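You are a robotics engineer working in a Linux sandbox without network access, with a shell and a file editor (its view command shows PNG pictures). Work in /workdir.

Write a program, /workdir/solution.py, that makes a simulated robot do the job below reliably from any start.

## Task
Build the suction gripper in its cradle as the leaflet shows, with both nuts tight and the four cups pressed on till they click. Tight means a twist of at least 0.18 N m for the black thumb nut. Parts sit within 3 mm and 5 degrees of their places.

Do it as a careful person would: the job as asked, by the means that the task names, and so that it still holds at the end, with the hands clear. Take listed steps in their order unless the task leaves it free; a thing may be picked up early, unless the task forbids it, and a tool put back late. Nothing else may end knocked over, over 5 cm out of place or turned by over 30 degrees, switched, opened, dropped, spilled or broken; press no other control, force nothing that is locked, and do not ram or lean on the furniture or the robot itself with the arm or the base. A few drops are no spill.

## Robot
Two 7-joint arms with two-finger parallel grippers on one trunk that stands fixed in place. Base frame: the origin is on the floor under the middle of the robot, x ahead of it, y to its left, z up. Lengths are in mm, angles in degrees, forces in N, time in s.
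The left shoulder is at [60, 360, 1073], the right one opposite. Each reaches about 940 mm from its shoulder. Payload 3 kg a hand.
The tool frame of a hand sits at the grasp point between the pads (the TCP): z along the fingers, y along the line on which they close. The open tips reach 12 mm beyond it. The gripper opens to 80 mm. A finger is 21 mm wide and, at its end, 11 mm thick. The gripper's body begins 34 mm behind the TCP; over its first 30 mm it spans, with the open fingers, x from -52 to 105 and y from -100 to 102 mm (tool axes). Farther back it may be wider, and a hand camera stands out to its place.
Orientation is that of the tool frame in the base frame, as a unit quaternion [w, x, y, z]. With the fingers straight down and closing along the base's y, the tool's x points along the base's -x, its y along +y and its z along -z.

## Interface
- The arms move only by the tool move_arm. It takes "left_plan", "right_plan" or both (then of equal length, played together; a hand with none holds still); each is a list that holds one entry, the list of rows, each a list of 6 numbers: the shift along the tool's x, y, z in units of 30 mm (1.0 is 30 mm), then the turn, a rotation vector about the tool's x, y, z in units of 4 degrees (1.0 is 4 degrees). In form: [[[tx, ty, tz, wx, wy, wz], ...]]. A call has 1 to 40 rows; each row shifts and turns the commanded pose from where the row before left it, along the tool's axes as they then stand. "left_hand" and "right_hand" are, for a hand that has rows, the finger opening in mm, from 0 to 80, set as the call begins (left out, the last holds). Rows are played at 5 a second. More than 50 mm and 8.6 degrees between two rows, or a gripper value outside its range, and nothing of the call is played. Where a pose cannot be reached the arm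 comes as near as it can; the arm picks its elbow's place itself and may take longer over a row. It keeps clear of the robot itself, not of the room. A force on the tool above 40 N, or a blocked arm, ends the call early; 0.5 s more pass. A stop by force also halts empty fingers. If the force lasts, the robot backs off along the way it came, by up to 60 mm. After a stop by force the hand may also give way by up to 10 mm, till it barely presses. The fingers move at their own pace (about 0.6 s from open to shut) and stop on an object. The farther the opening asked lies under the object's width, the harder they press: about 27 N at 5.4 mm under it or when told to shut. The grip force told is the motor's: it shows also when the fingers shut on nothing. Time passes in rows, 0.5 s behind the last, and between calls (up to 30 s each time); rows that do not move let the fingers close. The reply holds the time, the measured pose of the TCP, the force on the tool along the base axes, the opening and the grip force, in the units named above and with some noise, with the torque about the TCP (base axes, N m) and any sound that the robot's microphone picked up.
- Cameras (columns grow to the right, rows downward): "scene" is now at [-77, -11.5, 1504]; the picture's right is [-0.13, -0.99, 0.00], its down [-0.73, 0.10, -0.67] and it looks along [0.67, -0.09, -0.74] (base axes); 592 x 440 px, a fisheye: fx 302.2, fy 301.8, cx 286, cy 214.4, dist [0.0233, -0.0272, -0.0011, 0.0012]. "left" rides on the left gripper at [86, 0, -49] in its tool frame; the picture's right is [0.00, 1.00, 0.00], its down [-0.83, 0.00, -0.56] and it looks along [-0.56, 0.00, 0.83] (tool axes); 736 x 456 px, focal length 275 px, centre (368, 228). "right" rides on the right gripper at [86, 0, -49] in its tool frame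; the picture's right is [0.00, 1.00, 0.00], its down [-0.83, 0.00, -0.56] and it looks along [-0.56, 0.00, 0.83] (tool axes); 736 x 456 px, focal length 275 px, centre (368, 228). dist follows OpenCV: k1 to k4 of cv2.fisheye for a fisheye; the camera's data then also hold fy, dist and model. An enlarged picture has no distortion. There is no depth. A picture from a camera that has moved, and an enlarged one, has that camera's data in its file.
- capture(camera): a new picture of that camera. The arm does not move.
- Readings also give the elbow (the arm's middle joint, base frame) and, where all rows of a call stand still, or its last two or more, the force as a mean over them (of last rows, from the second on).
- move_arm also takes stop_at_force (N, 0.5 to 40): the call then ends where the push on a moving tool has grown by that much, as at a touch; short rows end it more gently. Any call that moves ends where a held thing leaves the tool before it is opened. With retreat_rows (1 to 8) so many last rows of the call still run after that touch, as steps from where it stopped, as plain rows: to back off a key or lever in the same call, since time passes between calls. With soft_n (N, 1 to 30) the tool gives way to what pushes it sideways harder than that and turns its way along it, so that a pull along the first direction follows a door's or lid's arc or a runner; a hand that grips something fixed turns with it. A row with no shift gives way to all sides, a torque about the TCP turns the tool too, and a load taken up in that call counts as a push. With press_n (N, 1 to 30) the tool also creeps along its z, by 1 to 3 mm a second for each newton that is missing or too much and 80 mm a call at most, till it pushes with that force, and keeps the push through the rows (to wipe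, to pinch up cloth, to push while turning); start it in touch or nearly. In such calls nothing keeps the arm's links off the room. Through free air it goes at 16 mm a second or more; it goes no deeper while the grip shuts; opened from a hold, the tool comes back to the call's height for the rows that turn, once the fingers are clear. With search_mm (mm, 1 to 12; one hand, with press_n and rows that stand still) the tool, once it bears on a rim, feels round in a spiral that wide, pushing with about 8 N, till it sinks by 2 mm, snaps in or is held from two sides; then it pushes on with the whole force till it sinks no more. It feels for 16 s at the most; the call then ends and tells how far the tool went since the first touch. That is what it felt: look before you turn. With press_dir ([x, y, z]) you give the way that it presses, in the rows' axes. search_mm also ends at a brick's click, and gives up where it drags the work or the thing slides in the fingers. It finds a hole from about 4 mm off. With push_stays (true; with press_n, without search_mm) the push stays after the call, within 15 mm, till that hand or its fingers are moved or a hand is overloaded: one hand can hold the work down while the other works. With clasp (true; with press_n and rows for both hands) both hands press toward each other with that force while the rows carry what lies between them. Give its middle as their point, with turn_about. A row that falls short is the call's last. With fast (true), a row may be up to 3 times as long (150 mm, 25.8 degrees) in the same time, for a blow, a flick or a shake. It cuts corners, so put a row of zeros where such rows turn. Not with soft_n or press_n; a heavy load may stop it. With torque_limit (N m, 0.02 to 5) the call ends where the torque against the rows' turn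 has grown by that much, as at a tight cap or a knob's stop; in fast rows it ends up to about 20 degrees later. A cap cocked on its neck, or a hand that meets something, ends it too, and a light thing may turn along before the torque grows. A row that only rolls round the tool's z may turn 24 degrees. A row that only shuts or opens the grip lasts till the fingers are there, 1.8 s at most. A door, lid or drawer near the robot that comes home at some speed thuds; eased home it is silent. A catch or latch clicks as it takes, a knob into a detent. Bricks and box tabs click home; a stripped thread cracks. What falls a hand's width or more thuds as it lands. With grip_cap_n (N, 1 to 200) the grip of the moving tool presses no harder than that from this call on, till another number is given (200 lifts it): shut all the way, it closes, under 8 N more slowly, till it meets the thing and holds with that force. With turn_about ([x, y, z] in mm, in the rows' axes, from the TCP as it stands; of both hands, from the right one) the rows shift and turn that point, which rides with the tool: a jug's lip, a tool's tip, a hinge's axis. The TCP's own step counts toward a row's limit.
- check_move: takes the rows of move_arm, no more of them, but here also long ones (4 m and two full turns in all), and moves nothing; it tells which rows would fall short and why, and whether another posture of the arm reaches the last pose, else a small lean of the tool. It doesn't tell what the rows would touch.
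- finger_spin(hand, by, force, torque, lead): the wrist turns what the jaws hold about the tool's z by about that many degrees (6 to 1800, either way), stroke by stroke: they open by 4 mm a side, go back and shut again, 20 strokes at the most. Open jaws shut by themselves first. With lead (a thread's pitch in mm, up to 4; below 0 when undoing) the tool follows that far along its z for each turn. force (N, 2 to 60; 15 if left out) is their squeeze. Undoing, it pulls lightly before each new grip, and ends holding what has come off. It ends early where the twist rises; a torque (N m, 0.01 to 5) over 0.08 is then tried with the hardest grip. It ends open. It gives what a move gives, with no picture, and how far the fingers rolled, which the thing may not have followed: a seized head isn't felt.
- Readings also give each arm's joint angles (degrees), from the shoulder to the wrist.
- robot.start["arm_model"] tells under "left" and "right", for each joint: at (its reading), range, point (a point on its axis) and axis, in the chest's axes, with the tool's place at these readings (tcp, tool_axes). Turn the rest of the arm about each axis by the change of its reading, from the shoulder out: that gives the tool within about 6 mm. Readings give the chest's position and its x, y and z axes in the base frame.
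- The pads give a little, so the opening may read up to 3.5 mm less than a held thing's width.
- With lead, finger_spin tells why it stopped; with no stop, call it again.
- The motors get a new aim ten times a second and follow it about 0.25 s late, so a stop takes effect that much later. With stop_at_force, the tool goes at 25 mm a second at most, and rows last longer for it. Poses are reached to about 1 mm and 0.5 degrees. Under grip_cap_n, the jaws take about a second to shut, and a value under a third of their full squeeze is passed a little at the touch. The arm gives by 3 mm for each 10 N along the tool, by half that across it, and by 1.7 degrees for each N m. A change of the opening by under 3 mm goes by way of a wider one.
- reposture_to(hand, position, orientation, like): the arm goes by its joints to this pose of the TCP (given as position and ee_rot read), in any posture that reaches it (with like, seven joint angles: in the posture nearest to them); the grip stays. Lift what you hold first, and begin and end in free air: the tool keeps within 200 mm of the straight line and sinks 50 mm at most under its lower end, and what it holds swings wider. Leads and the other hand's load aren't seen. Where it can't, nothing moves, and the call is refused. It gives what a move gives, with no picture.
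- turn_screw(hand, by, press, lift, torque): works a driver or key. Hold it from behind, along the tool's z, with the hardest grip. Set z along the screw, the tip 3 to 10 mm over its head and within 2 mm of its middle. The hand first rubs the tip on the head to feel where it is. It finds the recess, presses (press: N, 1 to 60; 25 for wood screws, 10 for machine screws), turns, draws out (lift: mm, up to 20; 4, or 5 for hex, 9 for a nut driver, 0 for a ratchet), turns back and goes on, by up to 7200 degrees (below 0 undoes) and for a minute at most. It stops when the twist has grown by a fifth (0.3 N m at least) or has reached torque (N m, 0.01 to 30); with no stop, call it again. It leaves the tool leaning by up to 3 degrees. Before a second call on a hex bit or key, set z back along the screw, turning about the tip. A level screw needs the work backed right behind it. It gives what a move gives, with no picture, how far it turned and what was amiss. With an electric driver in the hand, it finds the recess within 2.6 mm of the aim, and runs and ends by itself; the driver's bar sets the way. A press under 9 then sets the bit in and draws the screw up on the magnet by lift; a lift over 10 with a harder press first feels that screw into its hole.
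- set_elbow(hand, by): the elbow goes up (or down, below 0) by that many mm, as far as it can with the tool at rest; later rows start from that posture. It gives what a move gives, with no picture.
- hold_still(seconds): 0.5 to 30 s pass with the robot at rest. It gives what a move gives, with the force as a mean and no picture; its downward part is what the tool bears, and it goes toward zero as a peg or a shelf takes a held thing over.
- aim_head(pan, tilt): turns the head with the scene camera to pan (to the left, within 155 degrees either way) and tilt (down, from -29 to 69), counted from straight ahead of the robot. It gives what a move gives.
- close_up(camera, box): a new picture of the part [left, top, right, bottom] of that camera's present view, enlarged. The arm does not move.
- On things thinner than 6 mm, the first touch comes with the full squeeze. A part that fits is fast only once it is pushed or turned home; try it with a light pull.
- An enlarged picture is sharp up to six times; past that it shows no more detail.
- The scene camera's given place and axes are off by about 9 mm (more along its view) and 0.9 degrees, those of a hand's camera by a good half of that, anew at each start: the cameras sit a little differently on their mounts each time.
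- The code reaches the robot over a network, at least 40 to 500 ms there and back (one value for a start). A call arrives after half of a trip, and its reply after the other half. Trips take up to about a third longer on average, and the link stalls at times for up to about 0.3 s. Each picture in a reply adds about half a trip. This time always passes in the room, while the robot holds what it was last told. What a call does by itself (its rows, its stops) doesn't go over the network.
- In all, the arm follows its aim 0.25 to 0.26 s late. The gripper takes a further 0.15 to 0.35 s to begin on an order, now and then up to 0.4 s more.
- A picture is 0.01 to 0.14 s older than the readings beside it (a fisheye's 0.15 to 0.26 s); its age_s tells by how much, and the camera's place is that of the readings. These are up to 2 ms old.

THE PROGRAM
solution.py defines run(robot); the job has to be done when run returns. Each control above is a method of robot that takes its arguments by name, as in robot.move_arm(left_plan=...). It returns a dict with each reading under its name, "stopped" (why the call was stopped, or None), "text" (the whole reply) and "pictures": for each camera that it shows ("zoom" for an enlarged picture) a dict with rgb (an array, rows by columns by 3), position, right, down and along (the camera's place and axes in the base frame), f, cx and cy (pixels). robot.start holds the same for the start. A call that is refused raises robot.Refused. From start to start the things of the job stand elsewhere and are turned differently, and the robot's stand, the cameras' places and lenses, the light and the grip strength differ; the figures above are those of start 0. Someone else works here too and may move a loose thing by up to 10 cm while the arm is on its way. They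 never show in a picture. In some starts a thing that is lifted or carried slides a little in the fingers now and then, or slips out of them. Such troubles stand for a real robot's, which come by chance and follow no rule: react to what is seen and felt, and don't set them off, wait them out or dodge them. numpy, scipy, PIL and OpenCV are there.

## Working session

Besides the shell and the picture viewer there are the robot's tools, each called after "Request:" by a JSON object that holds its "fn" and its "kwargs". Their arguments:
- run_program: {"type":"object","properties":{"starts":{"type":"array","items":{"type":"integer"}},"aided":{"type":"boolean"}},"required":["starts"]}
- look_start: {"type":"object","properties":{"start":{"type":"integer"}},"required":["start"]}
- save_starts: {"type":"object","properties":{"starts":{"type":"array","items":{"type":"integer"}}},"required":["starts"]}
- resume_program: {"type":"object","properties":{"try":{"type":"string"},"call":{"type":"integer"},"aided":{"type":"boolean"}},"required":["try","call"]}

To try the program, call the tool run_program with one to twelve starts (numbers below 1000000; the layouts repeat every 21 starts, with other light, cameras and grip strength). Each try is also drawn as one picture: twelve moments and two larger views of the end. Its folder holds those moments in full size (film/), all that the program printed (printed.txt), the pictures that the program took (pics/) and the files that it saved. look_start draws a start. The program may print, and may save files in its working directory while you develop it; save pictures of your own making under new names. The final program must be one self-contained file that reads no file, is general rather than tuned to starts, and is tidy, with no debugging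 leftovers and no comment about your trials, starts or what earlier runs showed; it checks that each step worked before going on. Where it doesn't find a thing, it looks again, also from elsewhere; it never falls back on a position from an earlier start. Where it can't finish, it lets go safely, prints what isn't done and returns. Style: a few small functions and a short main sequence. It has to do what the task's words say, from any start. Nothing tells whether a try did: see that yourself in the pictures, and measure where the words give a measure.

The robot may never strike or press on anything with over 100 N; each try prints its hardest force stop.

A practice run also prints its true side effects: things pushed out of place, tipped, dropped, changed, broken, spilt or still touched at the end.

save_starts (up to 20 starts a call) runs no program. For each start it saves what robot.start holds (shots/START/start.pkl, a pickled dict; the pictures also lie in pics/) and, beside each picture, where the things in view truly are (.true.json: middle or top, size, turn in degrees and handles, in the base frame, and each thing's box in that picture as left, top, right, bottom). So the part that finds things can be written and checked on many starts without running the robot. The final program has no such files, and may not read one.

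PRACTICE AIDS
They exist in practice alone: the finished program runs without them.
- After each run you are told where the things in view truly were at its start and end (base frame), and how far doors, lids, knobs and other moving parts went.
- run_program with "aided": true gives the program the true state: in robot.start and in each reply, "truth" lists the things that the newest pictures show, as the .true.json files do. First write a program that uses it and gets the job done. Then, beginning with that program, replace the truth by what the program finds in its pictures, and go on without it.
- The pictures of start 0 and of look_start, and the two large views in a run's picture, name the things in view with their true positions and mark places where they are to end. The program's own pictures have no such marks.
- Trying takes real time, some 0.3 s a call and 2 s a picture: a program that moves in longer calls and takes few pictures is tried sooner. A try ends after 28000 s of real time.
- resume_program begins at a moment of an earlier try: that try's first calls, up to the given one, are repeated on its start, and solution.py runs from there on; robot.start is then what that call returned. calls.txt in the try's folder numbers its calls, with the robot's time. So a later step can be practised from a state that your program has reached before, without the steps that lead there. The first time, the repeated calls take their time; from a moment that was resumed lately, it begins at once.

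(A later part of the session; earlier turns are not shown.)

```bash
cd /workdir && cat dev/src/10_base.py dev/src/15_parts.py dev/src/20_view.py
```

```text
"""Build the suction gripper in its cradle: bars, thumb nuts, sleeves, cups.

The hand cameras are calibrated on the cradle's screws. Parts are found by colour and
measured by fitting their outlines. Each one is taken with a grip that keeps the hand
clear of everything else, measured again in the fingers and felt onto its pin. A part
that lies over, or that no hand can bring to its place in one go, is first stood on bare wood.
"""
from collections import namedtuple
from itertools import islice, product

import cv2
import numpy as np
from scipy.linalg import block_diag
from scipy.ndimage import distance_transform_edt, maximum_filter
from scipy.optimize import least_squares
from scipy.sparse.csgraph import shortest_path
from scipy.spatial.transform import Rotation

TABLE = 740.0                       # height of the bench top
UP = np.array([0.0, 0.0, 1.0])
DOWN = np.diag([-1.0, 1.0, -1.0])   # fingers straight down, camera toward the robot


class Failed(Exception):
    """A step did not work, and may be tried again."""


class GaveUp(Exception):
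    """The job can't be finished."""


# ---------------------------------------------------------------- geometry

def rotation(vector):
    return Rotation.from_rotvec(vector, degrees=True).as_matrix()


def turn(axis, degrees):
    return rotation(np.multiply.outer(degrees, np.eye(3)["xyz".index(axis)]))


def unit(v):
    return v / np.maximum(np.linalg.norm(v, axis=-1, keepdims=True), 1e-9)


def swing(a, b):
    """The rotation vector of the shortest turn from the direction a to b."""
    axis = np.cross(a, b)
    return unit(axis) * np.degrees(np.arctan2(np.linalg.norm(axis), a @ b))


def bearing(v):
    return np.degrees(np.arctan2(v[..., 1], v[..., 0]))


def tilt(direction):
    return np.degrees(np.arccos(np.clip(direction[..., 2], -1, 1)))


def ramp(value, low, high):
    return np.clip((value - low) / (high - low), 0, 1)


def grid(*axes):
    return np.stack(np.meshgrid(*axes, indexing="ij"), -1).astype(float)


def slab(*ranges, spacing=7):
    """Points that fill a box."""
    return grid(*(np.linspace(a, b, int(np.ceil((b - a) / spacing)) + 1) for a, b in ranges)).reshape(-1, 3)


def column(x, y, radius, low, high):
    """The corners of an upright post."""
    a = np.linspace(0, 2 * np.pi, 12, endpoint=False)
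    return np.vstack([np.c_[x + radius * np.cos(a), y + radius * np.sin(a), z + 0 * a] for z in (low, high)])


def line(a, b, spacing):
    """Points along a line, and the stretch that each stands for."""
    count = int(np.linalg.norm(b - a) / spacing) + 1
    return a + np.outer((np.arange(count) + 0.5) / count, b - a), np.tile((b - a) / count, (count, 1))


class Pose(namedtuple("Pose", "p R")):
    """A place and axes, or a row of them; a @ b chains two poses."""

    def __matmul__(self, other):
        return Pose(self.p + (self.R @ other.p[..., None])[..., 0], self.R @ other.R)

    def inverse(self):
        return Pose(-self.R.T @ self.p, self.R.T)

    def apply(self, points):
        return np.asarray(points, float) @ self.R.T + self.p

    def spread(self, points):
        """The points, as they lie at each of a row of poses."""
        return points @ self.R.swapaxes(1, 2) + self.p[:, None]

    def pick(self, index):
        return Pose(self.p[index], self.R[index])

    def raised(self, by):
        return Pose(self.p + np.multiply.outer(by, UP), self.R)

    def way_to(self, other):
        """The shift and the rotation vector that lead to another pose, in base axes."""
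        turned = Rotation.from_matrix(other.R @ self.R.swapaxes(-1, -2)).as_rotvec(degrees=True)
        return np.concatenate([other.p - self.p, turned], -1)

    def moved(self, way):
        return Pose(self.p + way[:3], rotation(way[3:]) @ self.R)


def pose(x, y, z, yaw=0.0):
    return Pose(np.array([x, y, z], float), turn("z", yaw))


# ---------------------------------------------------------------- the parts

class Lathe:
    """A solid of revolution about z, from its outer and inner (radius, height) profiles."""

    def __init__(self, outer, inner, holes=(), x=0.0):
        self.outer, self.inner, self.centre = np.array(outer, float), np.array(inner, float), np.array([x, 0, 0])
        self.rings = [*outer, *holes]

    def contains(self, points):
        r, z = np.hypot(points[..., 0] - self.centre[0], points[..., 1]), points[..., 2]
        outer = np.interp(z, self.outer[:, 1], self.outer[:, 0], left=0, right=0)
        return (r < outer - 0.25) & (r > np.interp(z, self.inner[:, 1], self.inner[:, 0]) + 0.1)

    def edges(self, eye):
        """Points on the rings and on the outline of the walls, with the stretch that each stands for."""
        eye = eye - self.centre
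        for r, z in self.rings:
            a = np.linspace(0, 2 * np.pi, int(16 + 2 * r), endpoint=False)
            yield (np.c_[r * np.cos(a), r * np.sin(a), z + 0 * a] + self.centre,
                   np.c_[-np.sin(a), np.cos(a), 0 * a] * max(r * a[1], 1.5))
        for (r0, z0), (r1, z1) in zip(self.outer, self.outer[1:]):
            c = (r0 + (r1 - r0) / (z1 - z0) * (eye[2] - z0)) / (np.hypot(eye[0], eye[1]) + 1e-9)
            for a in np.arctan2(eye[1], eye[0]) + np.arccos(c) * np.array([-1, 1]) if abs(c) < 1 else ():
                ends = np.array([[r * np.cos(a), r * np.sin(a), z] for r, z in ((r0, z0), (r1, z1))])
                yield line(*(ends + self.centre), 1.5)


class Block:
    """A box that stands on the origin."""

    def __init__(self, *size):
        self.half = np.array(size) / 2

    def contains(self, points):
        return (np.abs(points - self.half * UP) < self.half - 0.2).all(-1)

    def edges(self, eye):
        corners = (grid(*[(-1, 1)] * 3).reshape(-1, 3) + UP) * self.half
        for i, k in product(range(8), (1, 2, 4)):
            if not i & k:
                yield line(corners[i], corners[i + k], 4)


class Shape:
    """A thing made of solids, with its origin in the middle of its underside."""

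    def __init__(self, pieces):
        self.pieces = pieces
        self.hulls = [np.vstack([points for points, _ in piece.edges(1e4 * UP)]) for piece in pieces]
        self.points = np.vstack(self.hulls)
        self.height = self.points[:, 2].max()
        self.middle = self.height / 2 * UP
        self.radius = np.linalg.norm(self.points - self.middle, axis=1).max()

    def crosses(self, points, rays, steps):
        """Whether the ray from each point passes through the thing, in its own axes."""
        sight = points[:, None] + rays[:, None] * steps[:, None]
        return np.any([piece.contains(sight).any(1) for piece in self.pieces], 0)

    def outline(self, where, view, pieces=None):
        """The edge points that the camera sees, the directions across them and their lengths."""
        eye = where.inverse().apply(view.camera.p)
        points, stretches = map(np.vstack, zip(*(e for piece in self.pieces[:pieces] for e in piece.edges(eye))))
        rays = unit(eye - points)
        across = np.cross(rays, stretches)
        length = np.linalg.norm(across, axis=1)
        seen = ~self.crosses(points, rays, np.geomspace(0.6, 40, 30)) & (length > 0.3)
        return where.apply(points[seen]), unit(across[seen]) @ where.R.T, length[seen]


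def stud(height):
    return Lathe([(3, 0), (3, height - 1), (2, height)], [(-1, 0)])


def stem(low, high, x=0.0):
    return Lathe([(4, low), (4, high - 2), (2.6, high)], [(-1, 0)], x=x)


Grip = namedtuple("Grip", "pose width")     # where the pads take a part, and how wide it is there


class Kind(Shape):
    """A kind of part.

    colour: a measure of red, green and blue, relative to the bench's, and the range in which it tells the part
    rests: the tilts at which it can lie; symmetry: the turn about its axis after which it is the same
    grips: the first is the one by which it goes onto its pin; lean: how far the fingers may lean then
    seats: its places in the cradle; pin: what stands above such a place
    """

    def __init__(self, name, pieces, colour, rests, symmetry, grips, lean, seats, pin):
        super().__init__(pieces)
        self.name, self.colour, self.rests, self.seats, self.pin = name, colour, rests, seats, Shape([pin])
        self.grips, self.width, self.lean = grips, grips[0].width, lean
        body = self.hulls[0][:, 2].max()
        self.ends = Grip(Pose(body / 2 * UP, turn("x", 90)), body)
        self.over = Pose(body * UP, DOWN)       # turns its body upside down in its place
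        self.spins = Pose(np.zeros(3), turn("z", np.arange(0, 360, symmetry)))

    def likeness(self, colours):
        """How much these colours, relative to the wood's, are the part's: 0 and 1 are the ends of the telling range."""
        measure, low, high = self.colour
        return (measure(*np.moveaxis(colours + 0.018, -1, 0)) - low) / (high - low)

    def fallen(self, R):
        """How far the part, turned by R, is from standing upright; a sleeve stands on either end."""
        angle = tilt(R[..., 2])
        return np.minimum(angle, 180 - angle) if self is SLEEVE else angle

    def upset(self, R):
        """The quarter turns that it takes to stand it up."""
        return np.digitize(self.fallen(R), (35, 125))

    def resting(self, R, x, y, floor):
        """The part turned by R, with its middle over x, y and its lowest point on the floor."""
        place = (np.array([x, y, 0]) - R @ self.middle) * (1, 1, 0)
        return Pose(place, R).raised(floor - (R[..., 2, :] @ self.points.T).min(-1))

    def released(self, where):
        """The pose in which it comes to rest on the bench when it is let go there."""
        axis = where.R[:, 2]
        rest = turn("z", bearing(axis)) @ turn("y", min(self.rests, key=lambda rest: abs(rest - tilt(axis)))) @ UP
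        return self.resting(rotation(swing(axis, rest)) @ where.R, *where.apply(self.middle)[:2], TABLE)


class Part:
    """A part of some kind, where it was seen and how well."""
    DOUBTFUL, SURE, MEASURED = 0.25, 0.5, 1.0

    def __init__(self, kind, where, score=SURE):
        self.kind, self.pose, self.score, self.handy = kind, where, score, False
        self.middle, self.points = where.apply(kind.middle), where.apply(kind.points)
        self.tilt, self.upset = kind.fallen(where.R), kind.upset(where.R)

    def covers(self, other):
        return np.linalg.norm((self.points - other.middle)[:, :2], axis=1).min() < 0.4 * other.kind.width + 3


# The cradle with the beam, from its middle on the bench.
PLATE = np.array([84.0, 115.0, 8.0])
SCREWS = np.array([(x, y, 8.9) for x in (-74.5, 74.5) for y in (-104.5, 104.5)] + [(0, -13, 44.6), (0, 13, 44.6)])
STUDS = [(0, -78), (0, 78)]
STEMS = [(x, y) for x in (-60, 60) for _, y in STUDS]
FIXTURES = ([slab((-15, 15), (-97, 97), (33, 49)), column(0, 0, 38, 8, 16), column(0, 0, 22, 8, 35)]
            + [column(x, y, 9, 8, 44) for x, y in STEMS] + [column(x, y, 4, 44, 64) for x, y in STUDS]
            + [slab((-24, 24), (y - 7, y + 7), (8, 42)) for y in (-47, 47)])
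AROUND = grid((-100, -60, 0, 60, 100), (-135, -78, 78, 135), [0]).reshape(-1, 3)
# The plates on which a part may stand: the cradle's, and the two with pegs that are screwed on beside it.
PLATES = [grid((x - a, x + a), (y - b, y + b), [PLATE[2]]).reshape(-1, 3)
          for x, y, a, b in ((0, 0, *PLATE[:2]), (80, 260, 50, 50), (70, -280, 60, 60))]
PEGS = [column(x + i * a, y + j * a, 3.5, 8, 17)
        for x, y, a in ((80, 260, 30), (70, -280, 38)) for i, j in product((-1, 1), repeat=2)]

BAR = Kind("cup bar",
           pieces=[Block(150, 22, 12), Lathe([(4, 11.9), (4, 12)], [(5, 0)]), stem(12, 40, -60), stem(12, 40, 60)],
           colour=(lambda r, g, b: np.log(b / r), 0.8, 1.15), rests=(0, 90, 104), symmetry=180,
           grips=[Grip(pose(0, 0, 15), 22), Grip(pose(60, 0, 30, -90), 8), Grip(pose(60, 0, 30, 90), 8)], lean=10,
           seats=[(*xy, 44) for xy in STUDS], pin=stud(19))
NUT = Kind("thumb nut",
           pieces=[Lathe([(7.5, 0), (7.5, 6.7), (13.5, 6.8), (13.1, 17)], [(3.3, 0)], [(3.3, 0), (3.3, 17)])],
           colour=(lambda r, g, b: -np.log(np.maximum(r, b * 0.7)), 0.55, 1.3), rests=(0, 45, 90, 180), symmetry=15,
           grips=[Grip(pose(0, 0, 17), 27), Grip(Pose(2 * UP, DOWN), 27)], lean=0,
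           seats=[(*xy, 56) for xy in STUDS], pin=stud(7))
SLEEVE = Kind("sleeve",
              pieces=[Lathe([(8, 0), (8, 18)], [(4.5, 0)], [(4.5, 0), (4.5, 18)])],
              colour=(lambda r, g, b: 0.45 - np.abs(np.log(b / r) - 0.45) + np.log(np.minimum(r / 0.8, 1)), 0.05, 0.25),
              rests=(0, 90, 180), symmetry=15,
              grips=[Grip(pose(0, 0, 15), 16), Grip(Pose(3 * UP, DOWN), 16)], lean=20,
              seats=[(*xy, 56) for xy in STEMS], pin=stem(0, 28))
CUP = Kind("cup",
           pieces=[Lathe([(9, 0), (9, 12.5), (13.5, 17), (10, 21.2), (19, 30.5), (19, 31.5)],
                         [(4, 0), (4, 10), (2.5, 22), (17, 31.5)], [(4, 0), (2.5, 22)])],
           colour=(lambda r, g, b: np.log(r / g), 0.35, 0.65), rests=(0, 70, 180), symmetry=15,
           grips=[Grip(pose(0, 0, 27), 38), Grip(Pose(9 * UP, DOWN), 27)], lean=20,
           seats=[(*xy, 74) for xy in STEMS], pin=stem(0, 10))
KINDS = (BAR, NUT, SLEEVE, CUP)     # in the leaflet's order
VIVID = (BAR, CUP)                  # nothing else on the bench has their colours

# ---------------------------------------------------------------- pictures

def camera_pose(picture):
    axes = np.array([picture["right"], picture["down"], picture["along"]]).T
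    return Pose(np.array(picture["position"]), Rotation.from_matrix(axes).as_matrix())


class View:
    """A picture, with its camera's pose corrected by the error of the mount."""

    def __init__(self, picture, given, mount):
        self.image = picture["rgb"].astype(np.float32)
        self.f, self.centre = picture["f"], np.array([picture["cx"], picture["cy"]]) - 0.5
        self.given, self.wood = given, None
        self.remount(mount)

    def remount(self, mount):
        self.camera = self.given @ Pose(mount[:3], rotation(mount[3:]))

    def pixels(self, points):
        q = self.camera.inverse().apply(points)
        return q[..., :2] / np.maximum(q[..., 2:], 1.0) * self.f + self.centre

    def sample(self, points):
        """The colours at a 2-D array of points in the room; nan where the picture tells nothing."""
        uv = self.pixels(points).astype(np.float32)
        return cv2.remap(self.image, uv[..., 0], uv[..., 1], cv2.INTER_LINEAR, borderValue=(np.nan,) * 3)

    def blank(self, points):
        """Leave out the part of the picture that these points span."""
        hull = cv2.convexHull(np.rint(self.pixels(points)).astype(np.int32))
        cv2.fillConvexPoly(self.image, hull, (np.nan,) * 3)
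```

```bash
cd /workdir && cat dev/src/25_see.py dev/src/28_bench.py
```

```text
def wood_pixels(view):
    r, g, b = view.image.transpose(2, 0, 1)
    return view.image[(g > 1.15 * b) & (r > 0.9 * g) & (r < 1.35 * g) & (g > 50)]


def top_view(view, middle, half, cell, z):
    """The picture laid onto a level plane: the plane's points and their colours."""
    steps = np.arange(-half, half + cell / 2, cell)
    points = grid(middle[0] + steps, middle[1] + steps, [z])[:, :, 0]
    return points, view.sample(points)


def find_cradle(view):
    """The cradle's rough pose, as a dark rectangle of its size amid wood; or None."""
    points, colours = top_view(view, (750, 0), 450, 4, TABLE + PLATE[2])
    dark = np.nan_to_num(ramp((colours / view.wood)[..., 0], 0.7, 0.45) - 0.5).astype(np.float32)
    spots = grid(*[np.arange(-170, 171, 4)] * 2, [0])[:, :, 0]
    best = (0.5, None)
    for yaw in range(-90, 90, 3):
        local = np.abs(spots @ turn("z", yaw))
        outside = (local - PLATE)[..., :2].max(-1)
        inner, outer = (outside < 0) & (local[..., 0] > 45), (outside > 0) & (outside < 25)
        match = cv2.filter2D(dark, -1, inner / inner.sum() - outer / outer.sum(), borderType=cv2.BORDER_CONSTANT)
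        if match.max() > best[0]:
            best = (match.max(), pose(*points.reshape(-1, 3)[match.argmax()][:2], TABLE, yaw))
    return best[1]


def screw_match(view, near, within):
    """Points around a place, and how much each looks like the dark socket of a screw."""
    points, colours = top_view(view, near, within + 3.2, 0.2, near[2])
    radius = np.linalg.norm(grid(*[np.arange(-16, 17) * 0.2] * 2), axis=-1)
    grey = np.nan_to_num(colours.mean(-1))
    match = cv2.matchTemplate(grey, ramp(radius, 1.4, 2).astype(np.float32), cv2.TM_CCOEFF_NORMED,
                              mask=(radius < 3.3).astype(np.float32))
    contrast = cv2.blur(grey, (25, 25)) - cv2.blur(grey, (9, 9))
    return points[16:-16, 16:-16], np.where(np.abs(match) <= 1, match, 0) * (contrast[16:-16, 16:-16] > 8)


def find_screws(view, cradle, within):
    """The number and pixel of each of the cradle's screws that the view shows."""
    maps = [screw_match(view, screw, within) for screw in cradle.apply(SCREWS)]
    votes = sum(maximum_filter(ramp(match, 0.6, 0.9), 41) for _, match in maps)
    i, j = np.unravel_index(cv2.blur(votes, (21, 21)).argmax(), votes.shape)
    window = np.s_[max(i - 30, 0):i + 31, max(j - 30, 0):j + 31]
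    for number, (points, match) in enumerate(maps):
        if match[window].max() > 0.8:
            weight = np.maximum(match[window] - match[window].max() + 0.05, 0)
            yield number, view.pixels(np.tensordot(weight, points[window], 2) / weight.sum())


def calibrate(views, rough):
    """The error of the camera's mount and the cradle's pose, from the screws in several views; None if too few show."""
    def unpack(x):
        for view in views:
            view.remount(x[:6])
        return rough @ pose(*x[6:])

    def errors(x):
        screws = unpack(x).apply(SCREWS)
        return np.concatenate([view.pixels(screws[i]) - pixel for view, i, pixel in seen] + [x / 30])

    x = np.zeros(10)
    for within in (45, 4):
        cradle = unpack(x)
        seen = [(view, *screw) for view in views for screw in find_screws(view, cradle, within)]
        for scale in (10, 2, 0.5):
            x = least_squares(errors, x, loss="cauchy", f_scale=scale).x
    if (np.abs(errors(x)[:-10]).reshape(-1, 2).max(1) < 1.2).sum() < 3 * len(views):
        return np.zeros(6), None
    return x[:6], unpack(x)


def edge_offsets(view, points, across, reach):
    """How far the nearest clear edge lies from each point, and how clear it is (0 to 1)."""
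    pixel = np.linalg.norm(points[0] - view.camera.p) / view.f
    step = max(reach / 12, pixel / 2)
    width = int(np.ceil(max(0.2, pixel) / step))
    count = int(np.ceil(reach / step)) + 1
    offsets = np.arange(-count - width, count + width + 1) * step
    along = np.cross(across, unit(points - view.camera.p))
    lines = points[:, None] + across[:, None] * offsets[:, None]
    shade = np.log(np.mean([view.sample(lines + along[:, None] * s) for s in (-0.35, 0, 0.35)], 0) + 20)
    contrast = np.nan_to_num(np.linalg.norm(shade[:, 2 * width:] - shade[:, :-2 * width], axis=-1))
    before, peak, after = contrast[:, :-2], contrast[:, 1:-1], contrast[:, 2:]
    offsets = offsets[width + 1:-width - 1] + step * np.clip((after - before) / (4 * peak - 2 * (before + after) + 1e-6), -0.5, 0.5)
    clear = np.tanh(peak / 0.2) * (peak >= before) * (peak > after)
    pick = np.arange(len(points)), (clear * np.exp(-(offsets / reach) ** 2)).argmax(1)
    return offsets[pick], clear[pick]


def fit(kind, where, views, play, reaches=(3, 2, 1.2, 0.8, 0.6, 0.6)):
    """Move the part's outline onto the edges in the views; returns how well it fits, and the pose.

    play is how far the part may be from where it is thought: a 6 x 6 matrix whose
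    columns are its shifts (mm) and turns about its middle (degrees), in base axes.
    """
    stiffness, moved = np.linalg.inv(play), np.zeros(6)
    for reach in reaches:
        middle, lines = where.apply(kind.middle), []
        for view in views:
            points, across, length = kind.outline(where, view)
            lines.append(np.c_[across, np.radians(np.cross(points - middle, across)), length,
                               np.c_[edge_offsets(view, points, across, reach)]])
        lines = np.vstack(lines)
        slope, (length, offset, clear), step = lines[:, :6], lines[:, 6:].T, np.zeros(6)
        for _ in range(4):
            weight = clear * np.sqrt(length / 2) / (1 + ((offset - slope @ step) / (0.3 * reach)) ** 2) / reach
            step = np.linalg.lstsq(np.vstack([slope * weight[:, None], stiffness]),
                                   np.r_[offset * weight, -stiffness @ moved], rcond=None)[0]
        moved += step
        R = rotation(step[3:]) @ where.R
        where = Pose(middle + step[:3] - R @ kind.middle, R)
    return np.average(clear * np.exp(-((offset - slope @ step) / 0.5) ** 2), weights=length), where


def best_fit(kind, guesses, views, play):
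    """The best fit from any of the guesses, where those that lie far from the first count a little less."""
    def merit(found):
        return found[0] - 0.015 * np.linalg.norm(np.linalg.solve(play, guesses[0].way_to(found[1])))

    rough = sorted((fit(kind, guess, views, play, (1.2,)) for guess in guesses), key=merit)
    return max((fit(kind, where, views, play, (1.2, 0.8, 0.6, 0.6)) for _, where in rough[-4:]), key=merit)


def search(kind, guesses, view, within):
    """Slide each guess across the picture; the three whose outlines meet the most edges."""
    middle = guesses[0].apply(kind.middle)
    ray = unit(middle - view.camera.p)
    axes = (rotation(swing(view.camera.R[:, 2], ray)) @ view.camera.R)[:, :2]
    cell, half = 0.5, int(2 * (kind.radius + within + 12))
    patch = view.sample(middle + grid(*[np.arange(-half, half + 1) * cell] * 2) @ axes.T)
    shade = cv2.GaussianBlur(np.log(patch + 20), (7, 7), 1.2)
    slopes = np.nan_to_num(np.stack(np.gradient(shade, axis=(0, 1)), -1))
    slope = np.take_along_axis(slopes, (slopes ** 2).sum(-1).argmax(-1)[..., None, None], 2)[:, :, 0]
    slope = slope[..., 0] + 1j * slope[..., 1]
    field = np.exp(2j * np.angle(slope)) * np.tanh(np.abs(slope) / 0.04)
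    shifts = grid(*[np.arange(-2 * within, 2 * within + 1, 2)] * 2).reshape(-1, 2).astype(int)
    ranked = []
    for guess in guesses:
        points, across, length = kind.outline(guess, view)
        rays = points - view.camera.p
        spots = (rays * ((middle - view.camera.p) @ ray / (rays @ ray))[:, None]) @ axes / cell + half
        spots = np.clip(np.rint(spots).astype(int) + shifts[:, None], 0, 2 * half)
        match = (field[spots[..., 0], spots[..., 1]] * np.exp(-2j * np.angle(across @ axes @ [1, 1j]))).real @ length / length.sum()
        shift = axes @ shifts[match.argmax()] * cell
        ranked.append((match.max(), Pose(guess.p + shift - ray * shift[2] / ray[2], guess.R)))
    return [guess for _, guess in sorted(ranked, key=lambda r: -r[0])[:3]]


def stands_out(kind, where, view):
    """The share of the silhouette along which the inside has more of the part's colour than the outside."""
    points, across, length = kind.outline(where, view, pieces=1)
    sides = points + across * np.array([1.3, -1.3])[:, None, None]
    rays = unit(view.camera.p - points) @ where.R
    inside = np.array([kind.crosses(where.inverse().apply(side), rays, np.arange(-30, 30.0)) for side in sides])
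    like = kind.likeness(view.sample(sides) / view.wood)
    sign = inside[0] * 1 - inside[1]
    better = ramp(np.nan_to_num((like[0] - like[1]) * sign), 0, 0.2) * (np.where(inside[0], *like) > -0.5)
    return np.average(better, weights=length * np.abs(sign) + 1e-6)


def candidates(kind, view, middle, half):
    """Places on the level of a point where the picture has a patch of the kind's colour, with the headings worth trying."""
    level = middle[2] + min(kind.hulls[0][:, 2].mean() + 2, 16)
    points, colours = top_view(view, middle, half + kind.radius + 20, 2, level)
    like = np.nan_to_num(ramp(kind.likeness(colours / view.wood), 0, 1)).astype(np.float32)
    if kind is BAR:
        count, labels = cv2.connectedComponents(cv2.dilate((like > 0.5).astype(np.uint8), np.ones((5, 5))))
        for label in range(1, count):
            blob = points[(labels == label) & (like > 0.5)]
            if len(blob) > 300:
                (x, y), (a, b), angle = cv2.minAreaRect(blob[:, :2].astype(np.float32))
                yield (x, y), [angle + 90 * (a < b) + flip for flip in (0, 180)]
        return
    size = kind.width / 7
    blobs = cv2.GaussianBlur(like, None, size) - cv2.GaussianBlur(like, None, 2 * size)
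    peaks = (blobs == maximum_filter(blobs, int(3 * size))) & (blobs > 0.06)
    peaks &= (np.abs(points - middle)[..., :2] <= half + 10).all(-1)
    for point in points[peaks][np.argsort(-blobs[peaks])[:10]]:
        yield point[:2], range(0, 360, 20)


RESTING = np.diag([10, 10, 4, 3, 3, 10.0])      # the play of a part that lies free,
PROPPED = np.diag([10, 10, 4, 10, 10, 10.0])    # and of one that leans on something


def identify(kind, view, place, headings, rests, play):
    """The part, tilted as one of the rests, that best explains the picture at a place."""
    guesses = [kind.resting(turn("z", heading) @ turn("x", rest), *place)
               for rest in rests for heading in (headings if rest % 180 else headings[:1])]
    score, where = max((fit(kind, guess, [view], play) for guess in search(kind, guesses, view, 12)), key=lambda found: found[0])
    if kind is not BAR:
        score *= stands_out(kind, where, view)
    return Part(kind, where, score * (0.85 if rests[0] else 1))


def find_parts(kind, view, middle, half, tilts, play=RESTING, least=Part.DOUBTFUL, enough=1.0):
    """The parts of that kind that the view shows around a point and on its level, trying groups of tilts in turn."""
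    for place, headings in candidates(kind, view, middle, half):
        for rests in tilts:
            part = identify(kind, view, (*place, middle[2] + 2), headings, rests, play)
            if part.score >= least:
                yield part
            if part.score > enough:
                break


def distinct(parts):
    """The best of those findings of a kind that claim the same place; a glimpse on top of another kind is doubtful."""
    kept = []
    for part in sorted(parts, key=lambda part: (part.score < Part.MEASURED, part.kind not in VIVID, -part.score)):
        rivals = [other.kind for other in kept if part.covers(other) or other.covers(part)]
        if rivals and part.score < Part.MEASURED:
            part.score = min(part.score, Part.DOUBTFUL)
        if part.kind not in rivals:
            kept.append(part)
    return kept


# ---------------------------------------------------------------- the bench

class Bench:
    """What is known of the bench: the cradle, the bare wood, the parts, and where a hand has met something."""
    CELL = 2
    SPOTS = grid(np.arange(300, 1200, CELL), np.arange(-800, 800, CELL), [TABLE])[:, :, 0]

    def __init__(self):
        self.cradle, self.loose, self.mounted, self.bumps = None, [], [], []
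        self.bare = np.zeros(self.SPOTS.shape[:2], bool)

    def cells(self, points):
        index = np.rint((points - self.SPOTS[0, 0])[..., :2] / self.CELL).astype(int)
        return tuple(np.moveaxis(np.clip(index, 0, np.subtract(self.bare.shape, 1)), -1, 0))

    def note_wood(self, view):
        colours = cv2.blur(np.nan_to_num(view.sample(self.SPOTS)), (2, 2))
        r, g, b = np.moveaxis(colours / view.wood + 0.01, -1, 0)
        self.bare |= (np.abs(np.log(b / r)) < 0.15) & (np.abs(np.log(r / g)) < 0.07) & (r > 0.5)

    def forget(self, part):
        self.loose = [other for other in self.loose if other is not part]

    def missing(self, kind):
        """Whether a part of that kind is neither mounted nor known to lie somewhere."""
        return sum(part.kind is kind and part.score >= Part.SURE for part in self.loose + self.mounted) < len(kind.seats)

    def all_known(self):
        """Whether every part is accounted for, with one in a hand."""
        known = sum(part.score >= Part.SURE for part in self.loose) + len(self.mounted)
        return known + 1 >= sum(len(kind.seats) for kind in KINDS)

    def hulls(self, parts):
        return ([self.cradle.apply(hull) for hull in FIXTURES]
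                + [part.pose.apply(hull) for part in parts for hull in part.kind.hulls])

    def hide(self, view):
        """Leave what has been built out of a picture."""
        for hull in self.hulls(self.mounted):
            view.blank(hull)

    def within(self, point):
        """Whether a point is in the part of the bench where things are laid out."""
        x, y, _ = self.cradle.inverse().apply(point)
        return -195 < x < 255 and abs(y) < 640

    def sunk(self, points):
        """How deep these points dip into the bench or a plate."""
        local = self.cradle.inverse().apply(points)
        over = [((local > plate[0] + 3) & (local < plate[-1] - 3))[:, :2].all(1) for plate in PLATES]
        return (PLATE[2] * np.any(over, 0) - local[:, 2]).max()

    def ground(self, *but, ahead=None):
        """The height of all that stands on the bench; behind the parts, what isn't wood counts as a steep slope.

        but: parts to leave out; ahead: a kind whose turn has come, so that the build has grown
        """
        heights = np.zeros(self.bare.shape, np.float32)
        if self.cradle is not None:
            behind = self.cradle.inverse().apply(self.SPOTS)[..., 0] > 245
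            heights += np.minimum(2 * self.CELL * distance_transform_edt(behind & ~self.bare), 280)
            coming = [Part(kind, self.cradle @ pose(*seat) @ pose(x, y, 2))
                      for kind in {NUT: KINDS[:1], SLEEVE: KINDS[:2], CUP: KINDS}.get(ahead, ())
                      for seat in kind.seats for x, y in product((-3, 3), repeat=2)]
            hulls = self.hulls(part for part in self.loose + self.mounted + coming if part not in but)
            for hull in sorted([*map(self.cradle.apply, PLATES + PEGS), *hulls], key=lambda hull: hull[:, 2].max()):
                corners = cv2.convexHull(np.column_stack(self.cells(hull)[::-1]).astype(np.int32))
                cv2.fillConvexPoly(heights, corners, float(hull[:, 2].max() - TABLE))
        return Ground(self, heights + TABLE)


class Ground:
    """Heights on the bench, with all things widened by a small and by a generous margin."""

    def __init__(self, bench, heights):
        self.bench = bench
        self.maps = [cv2.dilate(heights, cv2.getStructuringElement(cv2.MORPH_ELLIPSE, (n, n))) for n in (3, 11)]
        self.room = bench.CELL * distance_transform_edt(bench.bare & (heights <= TABLE))

    def clearance(self, points):
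        """How far each set of points stays above everything, for both margins."""
        cells = self.bench.cells(points)
        return [(points[..., 2] - heights[cells]).min(-1) for heights in self.maps]
```

```bash
cd /workdir && cat dev/src/30_hand.py dev/src/40_plan.py
```

```text
# ---------------------------------------------------------------- the arms

PAD = np.array([10.5, 0, 12])       # half of a pad, in the tool's axes
FINGER = np.vstack([slab((-10.5, 10.5), (0, 11), (-12, 12)), slab((-10.5, 10.5), (5, 25), (-34, -27))])
HULL = np.vstack([slab(x, (-y, y), z, spacing=8) for x, y, z in (     # the skin of the gripper's body and the camera
    ((-25, 25), 103, (-34, -34)), ((-34, -34), 103, (-38, -38)), ((-44, -44), 85, (-46, -46)), ((-48, -48), 85, (-53, -53)),
    ((33, 33), 103, (-45, -45)), ((44, 44), 85, (-53, -53)), ((-51, -51), 85, (-100, -60)), ((51, 51), 85, (-100, -60)),
    ((-53, -39), 17, (-55, -41)), ((70, 100), 17, (-48, -48)), ((108, 116), 17, (-74, -66)))]
    + [slab((-40, 40), (y, y), (-110, -46), spacing=8) for y in (-102, 102)])
DOME = 56 * (turn("z", np.arange(0, 360, 30))[:, None] @ turn("y", [30, 55, 80]) @ -UP).reshape(-1, 3)
GAP, TIGHT_GAP = 18, 9              # how much wider than a part the fingers open
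STILL = [0.0] * 6


def fingers(opening):
    return [(FINGER + (0, opening / 2, 0)) * (1, side, 1) for side in (-1, 1)]


class Hand:
    """One arm with its gripper and camera."""
    STRETCH = 715.0                 # shoulder to wrist, nearly straight

    def __init__(self, robot, bench, name):
        self.robot, self.bench, self.name = robot, bench, name
        self.side = 1 if name == "left" else -1
        self.shoulder = np.array(robot.start["chest position"]) + robot.start["arm_model"][name]["point"][0]
        self.reply = robot.start
        self.aim = self.pose
        self.camera = self.pose.inverse() @ camera_pose(robot.start["pictures"][name])
        self.mount, self.cradle, self.woods = np.zeros(6), None, []
        self.load, self.parked, self.busy, self.clicked = None, False, False, False

    def reading(self, what):
        return self.reply[f"{self.name}_{what}"]

    @property
    def pose(self):
        w, x, y, z = self.reading("ee_rot")
        return Pose(np.array(self.reading("position")), Rotation.from_quat([x, y, z, w]).as_matrix())

    def roll(self, p, R):
        """The tool's turn about the vertical, from the middle of the wrist's range."""
        yaw = np.degrees(np.arctan2(-R[..., 1, 0] - R[..., 0, 1], R[..., 1, 1] - R[..., 0, 0]))
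        return (yaw - bearing(p - self.shoulder) + 45 * self.side + 180) % 360 - 180

    def slack(self, p, R):
        """How far the arm is from being stretched out at these tool poses."""
        z = R[..., 2]
        arm = p - 207 * z - self.shoulder
        along = (arm * z).sum(-1)
        across = np.linalg.norm(arm - along[..., None] * z, axis=-1)
        return self.STRETCH - np.hypot(along, across - 88)

    def wrist(self, tools):
        """Points under the wrist and the forearm, at each of a row of tool poses."""
        z = tools.R[..., 2]
        hinge = unit(np.cross(z, self.shoulder - tools.p))
        wrist = tools.p - 207 * z + 88 * np.cross(hinge, z)
        balls = [tools.p - 140 * z, tools.p - 200 * z, *(wrist + hinge * side for side in (-75, 0, 75)),
                 wrist + 90 * unit(self.shoulder - wrist)]
        return np.hstack([ball[:, None] + DOME for ball in balls])

    def effort(self, tools, opening, ground, touch=0):
        """How awkward each of a row of tool poses is; inf where the arm can't take it or the hand has no room.

        touch is how far the fingertips may be kept from their goal by something under them.
        """
        z, out = tools.R[..., 2], unit((tools.p - self.shoulder) * (1, 1, 0))
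        outward, sideways = (np.degrees(np.arcsin(np.clip((z * way).sum(-1), -1, 1))) for way in (out, np.cross(UP, out)))
        slack, roll, lean = self.slack(*tools), np.abs(self.roll(*tools)), tilt(-z)
        able = (slack > 0) & (lean < 46) & (roll + np.abs(sideways) < 155) & (outward < np.maximum(5, 55 - 0.18 * slack))
        effort = np.where(able, lean + roll / 20 + 10 * ramp(slack, 25, 0) + 40 * ramp(slack, 6, 0), np.inf)
        near, wide = ground.clearance(tools.pick(able).spread(np.vstack([np.vstack(fingers(opening)) - touch * UP, HULL])))
        room = (near > 1) & (ground.clearance(self.wrist(tools.pick(able)))[1] > 1)
        effort[able] += np.where(room, 12 * (wide < 1), np.inf)
        bumps = sum(ramp(np.linalg.norm(bump.way_to(tools) * (3, 3, 0.3, 2, 2, 1), axis=-1), 70, 25) for bump in self.bench.bumps)
        return effort + np.where(bumps < 1.5, 60 * bumps, np.inf)

    def between(self, start, goal, step, via=()):
        """The poses on the way to a goal, which keep the wrist within its range."""
        ends = np.array([[*swing(-UP, q.R[:, 2]), self.roll(*q) + bearing(q.p - self.shoulder) - 45 * self.side]
                         for q in (start, goal)])
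        places = np.array([start.p, *via, goal.p])
        far = np.r_[0, np.linalg.norm(np.diff(places, axis=0), axis=1).cumsum()]
        count = int(max(far[-1] / step, np.linalg.norm(ends[1] - ends[0]) / 7)) + 2
        turns = np.linspace(*ends, count)
        return Pose(np.column_stack([np.interp(np.linspace(0, far[-1], count), far, values) for values in places.T]),
                    rotation(turns[:, :3]) @ turn("z", turns[:, 3]) @ DOWN)

    def detour(self, start, goal):
        """The places by which a load gets to the goal with the least of its way over the cradle."""
        around = self.cradle.apply(AROUND)
        places = np.vstack([start.p, goal.p, around[self.slack(around + 60 * UP, goal.R) > 5]])
        legs = self.cradle.inverse().apply(np.linspace(places[:, None], places[None], 25))
        cost = np.linalg.norm(legs[0] - legs[-1], axis=-1) * (1 + 8 * (np.abs(legs) < PLATE).all(-1).mean(0)) + 20
        onward = shortest_path(cost, indices=1, return_predecessors=True)[1]
        place = onward[0]
        while place != 1:
            yield places[place]
            place = onward[place]

    def ask(self, control, **arguments):
        try:
            return control(**arguments)
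        except self.robot.Refused as refusal:
            raise Failed(f"the robot refused: {refusal}") from None

    def call(self, control, goal=None, **arguments):
        """Use a control of the robot; returns why it was stopped, or None.

        The joints stick a little, so only half of a small miss is taken as the error of the commanded pose.
        """
        self.reply, self.parked, self.busy = self.ask(control, **arguments), False, True
        self.aim = self.pose
        if goal and not self.reply["stopped"] and np.linalg.norm(goal.way_to(self.pose)) < 6:
            self.aim = goal.moved(goal.way_to(self.pose) / 2)
        self.clicked |= "snap" in self.reply["text"]
        if self.load and (abs(self.reading("opening") - self.load.width) > 5 or "left the tool" in self.reply["text"]):
            kind, self.load = self.load.kind, None
            raise Failed(f"the {kind.name} has left the fingers")
        return self.reply["stopped"]

    def play(self, rows, opening=None, **options):
        if opening is not None:
            options[f"{self.name}_hand"] = float(opening)
        for first in range(0, len(rows), 40):
            if self.call(self.robot.move_arm, **{f"{self.name}_plan": [rows[first:first + 40]]}, **options):
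                break
        return self.reply["stopped"]

    def rows(self, path, step):
        rows = []
        for start, goal in zip([self.aim, *path], path):
            way = self.between(start, goal, step)
            for i in range(len(way.p) - 1):
                row = way.pick(i).inverse() @ way.pick(i + 1)
                rows.append([*(row.p / 30).tolist(), *(Rotation.from_matrix(row.R).as_rotvec(degrees=True) / 4).tolist()])
            rows += [STILL] * (step > 10)
        return rows + [STILL] * 2

    def move(self, *path, step=35, **options):
        stopped = self.play(self.rows(path, step), goal=path[-1], **options)
        if stopped:
            self.bench.bumps.append(path[-1])
            raise Failed(f"the {self.name} arm was {stopped}")

    def feel(self, goal, step, force):
        """Move until the goal or a touch; returns whether something was touched."""
        return bool(self.play(self.rows([goal], step), goal=goal, stop_at_force=force))

    def travel(self, goal, **options):
        """Go to the goal clear of everything: high and quickly when empty, gently and just above things with a load."""
        ends = [q.raised(TABLE - q.p[2]) for q in (self.pose, goal)]
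        way = self.between(*ends, 8, self.detour(*ends) if self.load else ())
        front = self.load.held.apply(self.load.kind.points) if self.load else np.vstack(fingers(80))
        points = np.hstack([way.spread(np.vstack([front, *fingers(self.reading("opening")), HULL])), self.wrist(way)])
        heights = 12 - self.bench.ground().clearance(points)[1]
        if not (self.load and self.bench.all_known()):
            heights[:] = max(heights.max() + 3, TABLE + 60 - points[..., 2].min())
        heights[[0, -1]] = np.maximum(heights[[0, -1]], np.array([self.pose.p[2], goal.p[2]]) - TABLE)
        rows = np.arange(len(heights))
        heights = (heights - 9 * np.maximum(np.abs(rows - rows[:, None]) - 1, 0)).max(1)
        self.move(*map(way.raised(heights).pick, rows if self.load else (0, -1)), goal, step=10 if self.load else 35, **options)

    def park(self):
        if not self.parked:
            self.travel(Pose(np.array([400, 420 * self.side, TABLE + 300]), DOWN))
        self.parked, self.busy = True, False

    def wood_near(self, target, view):
        """The colour of the wood in this view or, if it shows too little, in the nearest one that did."""
        wood = wood_pixels(view)
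        if wood.size > view.image.size / 4 or not self.woods:
            self.woods.insert(0, (target, np.median(wood, axis=0)))
        return min(self.woods, key=lambda seen: np.linalg.norm(seen[0] - target))[1]

    def picture(self, target, span):
        """An enlarged picture that shows at least span mm around the target."""
        x, y, depth = (self.pose @ self.camera).inverse().apply(target)
        half = np.clip(275 * span / depth / 2, 38, 228) * np.array([736 / 456, 1])
        middle = np.clip(np.array([x, y]) * 275 / depth + (368, 228), half, (736, 456) - half)
        box = [int(round(v)) for v in (*(middle - half), *(middle + half))]
        picture = self.ask(self.robot.close_up, camera=self.name, box=box)["pictures"]["zoom"]
        axes = camera_pose(picture).R
        view = View(picture, Pose(self.pose.p + axes @ self.camera.R.T @ self.camera.p, axes), self.mount)
        view.wood = self.wood_near(target, view)
        for finger in () if self.load else fingers(self.reading("opening") - 3) + fingers(self.reading("opening") + 3):
            view.blank(self.pose.apply(finger * (1.15, 1, 1) + UP))
        return view

    def viewpoint(self, target, distance, around, lean):
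        """A tool pose that aims the camera at the target, leaning out as far as the reach demands."""
        out = bearing(target - self.shoulder)
        for extra in range(0, 41, 4):
            R = turn("z", out) @ turn("y", -extra) @ turn("z", -around * self.side) @ turn("y", lean) @ DOWN
            eye, along = R @ self.camera.p, R @ self.camera.R[:, 2]
            p = target - eye - along * max(distance, (target[2] - eye[2] - TABLE - 135) / along[2])
            if self.slack(p, R) > 15:
                break
        return Pose(p, R)

    def look(self, target, span, distance, around=0, lean=0):
        self.travel(self.viewpoint(target, distance, around, lean), opening=80)
        return self.picture(target, span)


# ---------------------------------------------------------------- planning

# A way to take a part: the tool's pose, the part's pose in the tool, and the fingers' opening on it and around it.
Hold = namedtuple("Hold", "effort kind tool held width opening")
# What to do with a part: it goes to a seat, or else to a bare spot.
Plan = namedtuple("Plan", "effort hand part hold seat spot")
QUARTER_TURN = 250                  # the effort of taking a part once more to turn it by a quarter


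def easiest(options):
    return min((option for option in options if option and option.effort < np.inf),
               key=lambda option: option.effort, default=None)


def first(options):
    return next(filter(None, options), None)


def hold_by(hand, part, ground, grip, lean, short=0, high=0, touch=0):
    """The easiest way to take the part by a grip, with the fingers leaning so against its axis; or None.

    They may also stop short of it, or high on it, and take it with their tips.
    """
    R = turn("y", lean) @ DOWN
    grasp = grip.pose @ Pose(np.array([short * np.sign(lean), 0, high + np.abs(R[2]) @ PAD - PAD[2]]), R)
    tools = part.pose @ part.kind.spins @ grasp
    floor = max(part.points[:, 2].min(), TABLE) + 2.9
    rise = np.maximum(floor - tools.spread(np.vstack(fingers(grip.width + GAP)))[..., 2].min(1), 0)
    inside = -rise[:, None] * tools.R[:, 2] * (1, 0, 1)
    tools = tools.raised(rise)
    extra = np.where((np.abs(inside) > 0.85 * PAD + 1e-6).any(1), np.inf, 3 * (short + high) + 15 * (grip is not part.kind.grips[0]))
    for gap in (GAP, TIGHT_GAP):
        effort = hand.effort(tools, grip.width + gap, ground, touch) + extra + 2 * (GAP - gap)
        best = effort.argmin()
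        if effort[best] < np.inf:
            held = Pose(inside[best], np.eye(3)) @ grasp.inverse()
            return Hold(effort[best], part.kind, tools.pick(best), held, grip.width, grip.width + gap)
    return None


def straight_holds(hand, part, ground, touch=0):
    """The ways to take the part in which it can go onto its pin."""
    grip = part.kind.grips[0]
    leans = range(-part.kind.lean, part.kind.lean + 1, 10) if part.tilt < 15 else ()
    return list(filter(None, (hold_by(hand, part, ground, grip, lean, touch=touch) for lean in leans)))


def holds(hand, part, ground):
    """The plain ways to take the part at all; if there are none the delicate ones, or else those by its ends."""
    grips, leans = part.kind.grips, (*range(-120, 121, 10), -45, 45)
    if 15 < part.tilt < 165:
        choices = (product(grips, leans), product(grips, range(-135, 136, 5)),
                   product([part.kind.ends], range(-40, 41, 10), [0], (0, 10, 14)))
    else:
        choices = ([*product(grips, leans), *product(grips, (-40, -30, 30, 40), [8])],
                   product(grips, range(-45, 46, 3), (0, 6), (0, 4, 8)))
    return first(list(filter(None, (hold_by(hand, part, ground, *way) for way in ways))) for ways in choices) or []


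def onto_seat(hand, hold, seat, ground):
    """The effort of bringing a held part to its seat, and the part's pose there."""
    targets = seat @ hold.kind.spins
    effort = hand.effort(targets @ hold.held.inverse(), hold.width + GAP, ground, touch=6)
    return effort.min(), Pose(seat.p, targets.R[effort.argmin()])


def onto_spot(hand, hold, spot, ground):
    """The effort of setting a held part down on a spot and of what is then left to do, and its pose there.

    It is left upright, or leaning so little that it rights itself, or else on its side
    and crosswise to the arm, from where it is easily stood up; upside down only as a last resort.
    """
    heading, lean = grid(np.arange(0, 360, 15), np.arange(-45, 46, 5)).reshape(-1, 2).T
    R = turn("z", heading) @ turn("y", lean) @ DOWN @ hold.held.R
    off = np.abs((tilt(R[..., 2]) + 45) % 90 - 45)
    R, off = R[off < 23], off[off < 23]
    if not len(R):
        return np.inf, None
    targets = hold.kind.resting(R, *spot)
    room = ground.room[ground.bench.cells(targets.spread(hold.kind.points[::5]))].min(1)
    lengthwise = np.abs(R[..., 2] @ unit((spot - hand.shoulder) * (1, 1, 0)))
    effort = hand.effort(targets @ hold.held.inverse(), hold.width + GAP, ground) + np.where(room > 15, 3 * off, np.inf)
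    effort += targets.spread(hold.kind.middle[None])[:, 0, 2] - TABLE
    effort += hold.kind.upset(R) * (QUARTER_TURN + 50 * lengthwise + 60 * ramp(room, 55, 15))
    return effort.min(), targets.pick(effort.argmin())


def direct_plans(hands, part, seats, ground):
    """The ways to take the part straight to one of the seats."""
    for hand in hands:
        for hold, seat in product(straight_holds(hand, part, ground), seats):
            where = hand.cradle @ pose(*seat)
            effort = hold.effort + onto_seat(hand, hold, where, ground)[0] + np.linalg.norm(where.p - part.middle) / 25
            if effort < np.inf:
                yield Plan(effort, hand, part, hold, seat, None)


def bare_spots(hand, near, ground):
    """Spots of bare wood within the hand's reach, the near, roomy and comfortable ones first."""
    spots, room = Bench.SPOTS[::12, ::12].reshape(-1, 3), ground.room[::12, ::12].ravel()
    slack = hand.slack(spots, DOWN)
    order = np.argsort(np.linalg.norm(spots - near, axis=1) - 6 * np.minimum(room, 70) - 2 * np.minimum(slack, 70))
    return spots[order[((room > 34) & (slack > -40))[order]]]


def can_be_righted(hand, part, spot, ground):
    """Whether the hand can turn a fallen part a quarter toward upright."""
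    return any(onto_spot(hand, hold, spot, ground)[0] < QUARTER_TURN * part.upset
               for hold in holds(hand, part, ground) if part.kind.fallen(DOWN @ hold.held.R) < 90 * part.upset - 20)


def relay_plan(hands, part, seats):
    """An easy way to stand the part where it can be taken to one of the seats when its turn comes, or None."""
    def plan(hand, ways, spot):
        there = Part(part.kind, pose(*spot, bearing(part.pose.R[:, 0])))
        if not any(direct_plans([other for other in hands if other.slack(there.middle, DOWN) > 10], there, seats, later)):
            return None
        best = easiest(Plan(hold.effort + onto_spot(hand, hold, spot, now)[0], hand, part, hold, None, spot) for hold in ways)
        there = best and Part(part.kind, part.kind.released(onto_spot(hand, best.hold, spot, now)[1]))
        if there and there.upset and not can_be_righted(hand, there, spot, now):
            return None if there.covers(part) else best._replace(effort=best.effort + QUARTER_TURN)
        return best

    now, later = hands[0].bench.ground(part), hands[0].bench.ground(part, ahead=part.kind)
    plans = []
    for hand in hands:
        if ways := holds(hand, part, now):
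            found = filter(None, (plan(hand, ways, spot) for spot in bare_spots(hand, part.middle, now)[:250]))
            plans += islice(found, 12 if part.upset else 3)
    return easiest(plans)


def awkward(hands, part):
    """Whether no hand could take the part straight to a seat when its turn comes."""
    part.handy = part.handy or any(direct_plans(hands, part, part.kind.seats, hands[0].bench.ground(part, ahead=part.kind)))
    return not part.handy


def blockers(hands, part):
    """The neighbours without which there would be room to take the part."""
    bench = hands[0].bench
    return (other for other in bench.loose if 0 < np.linalg.norm(other.middle - part.middle) < 140
            and any(holds(hand, part, bench.ground(part, other)) for hand in hands))


def best_plan(hands, kind, seats):
    """What to do next so that a part of this kind gets to one of the seats, or None.

    Awkward parts are moved first, while what is built is still low.
    """
    bench = hands[0].bench
    due = [part for part in bench.loose if part.kind is kind]
    return (first(relay_plan(hands, part, part.kind.seats) for part in bench.loose if awkward(hands, part))
            or easiest(plan for part in due for plan in direct_plans(hands, part, seats, bench.ground(part)))
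            or easiest(relay_plan(hands, part, seats) for part in due)
            or first(relay_plan(hands, other, other.kind.seats) for part in due for other in blockers(hands, part)))
```

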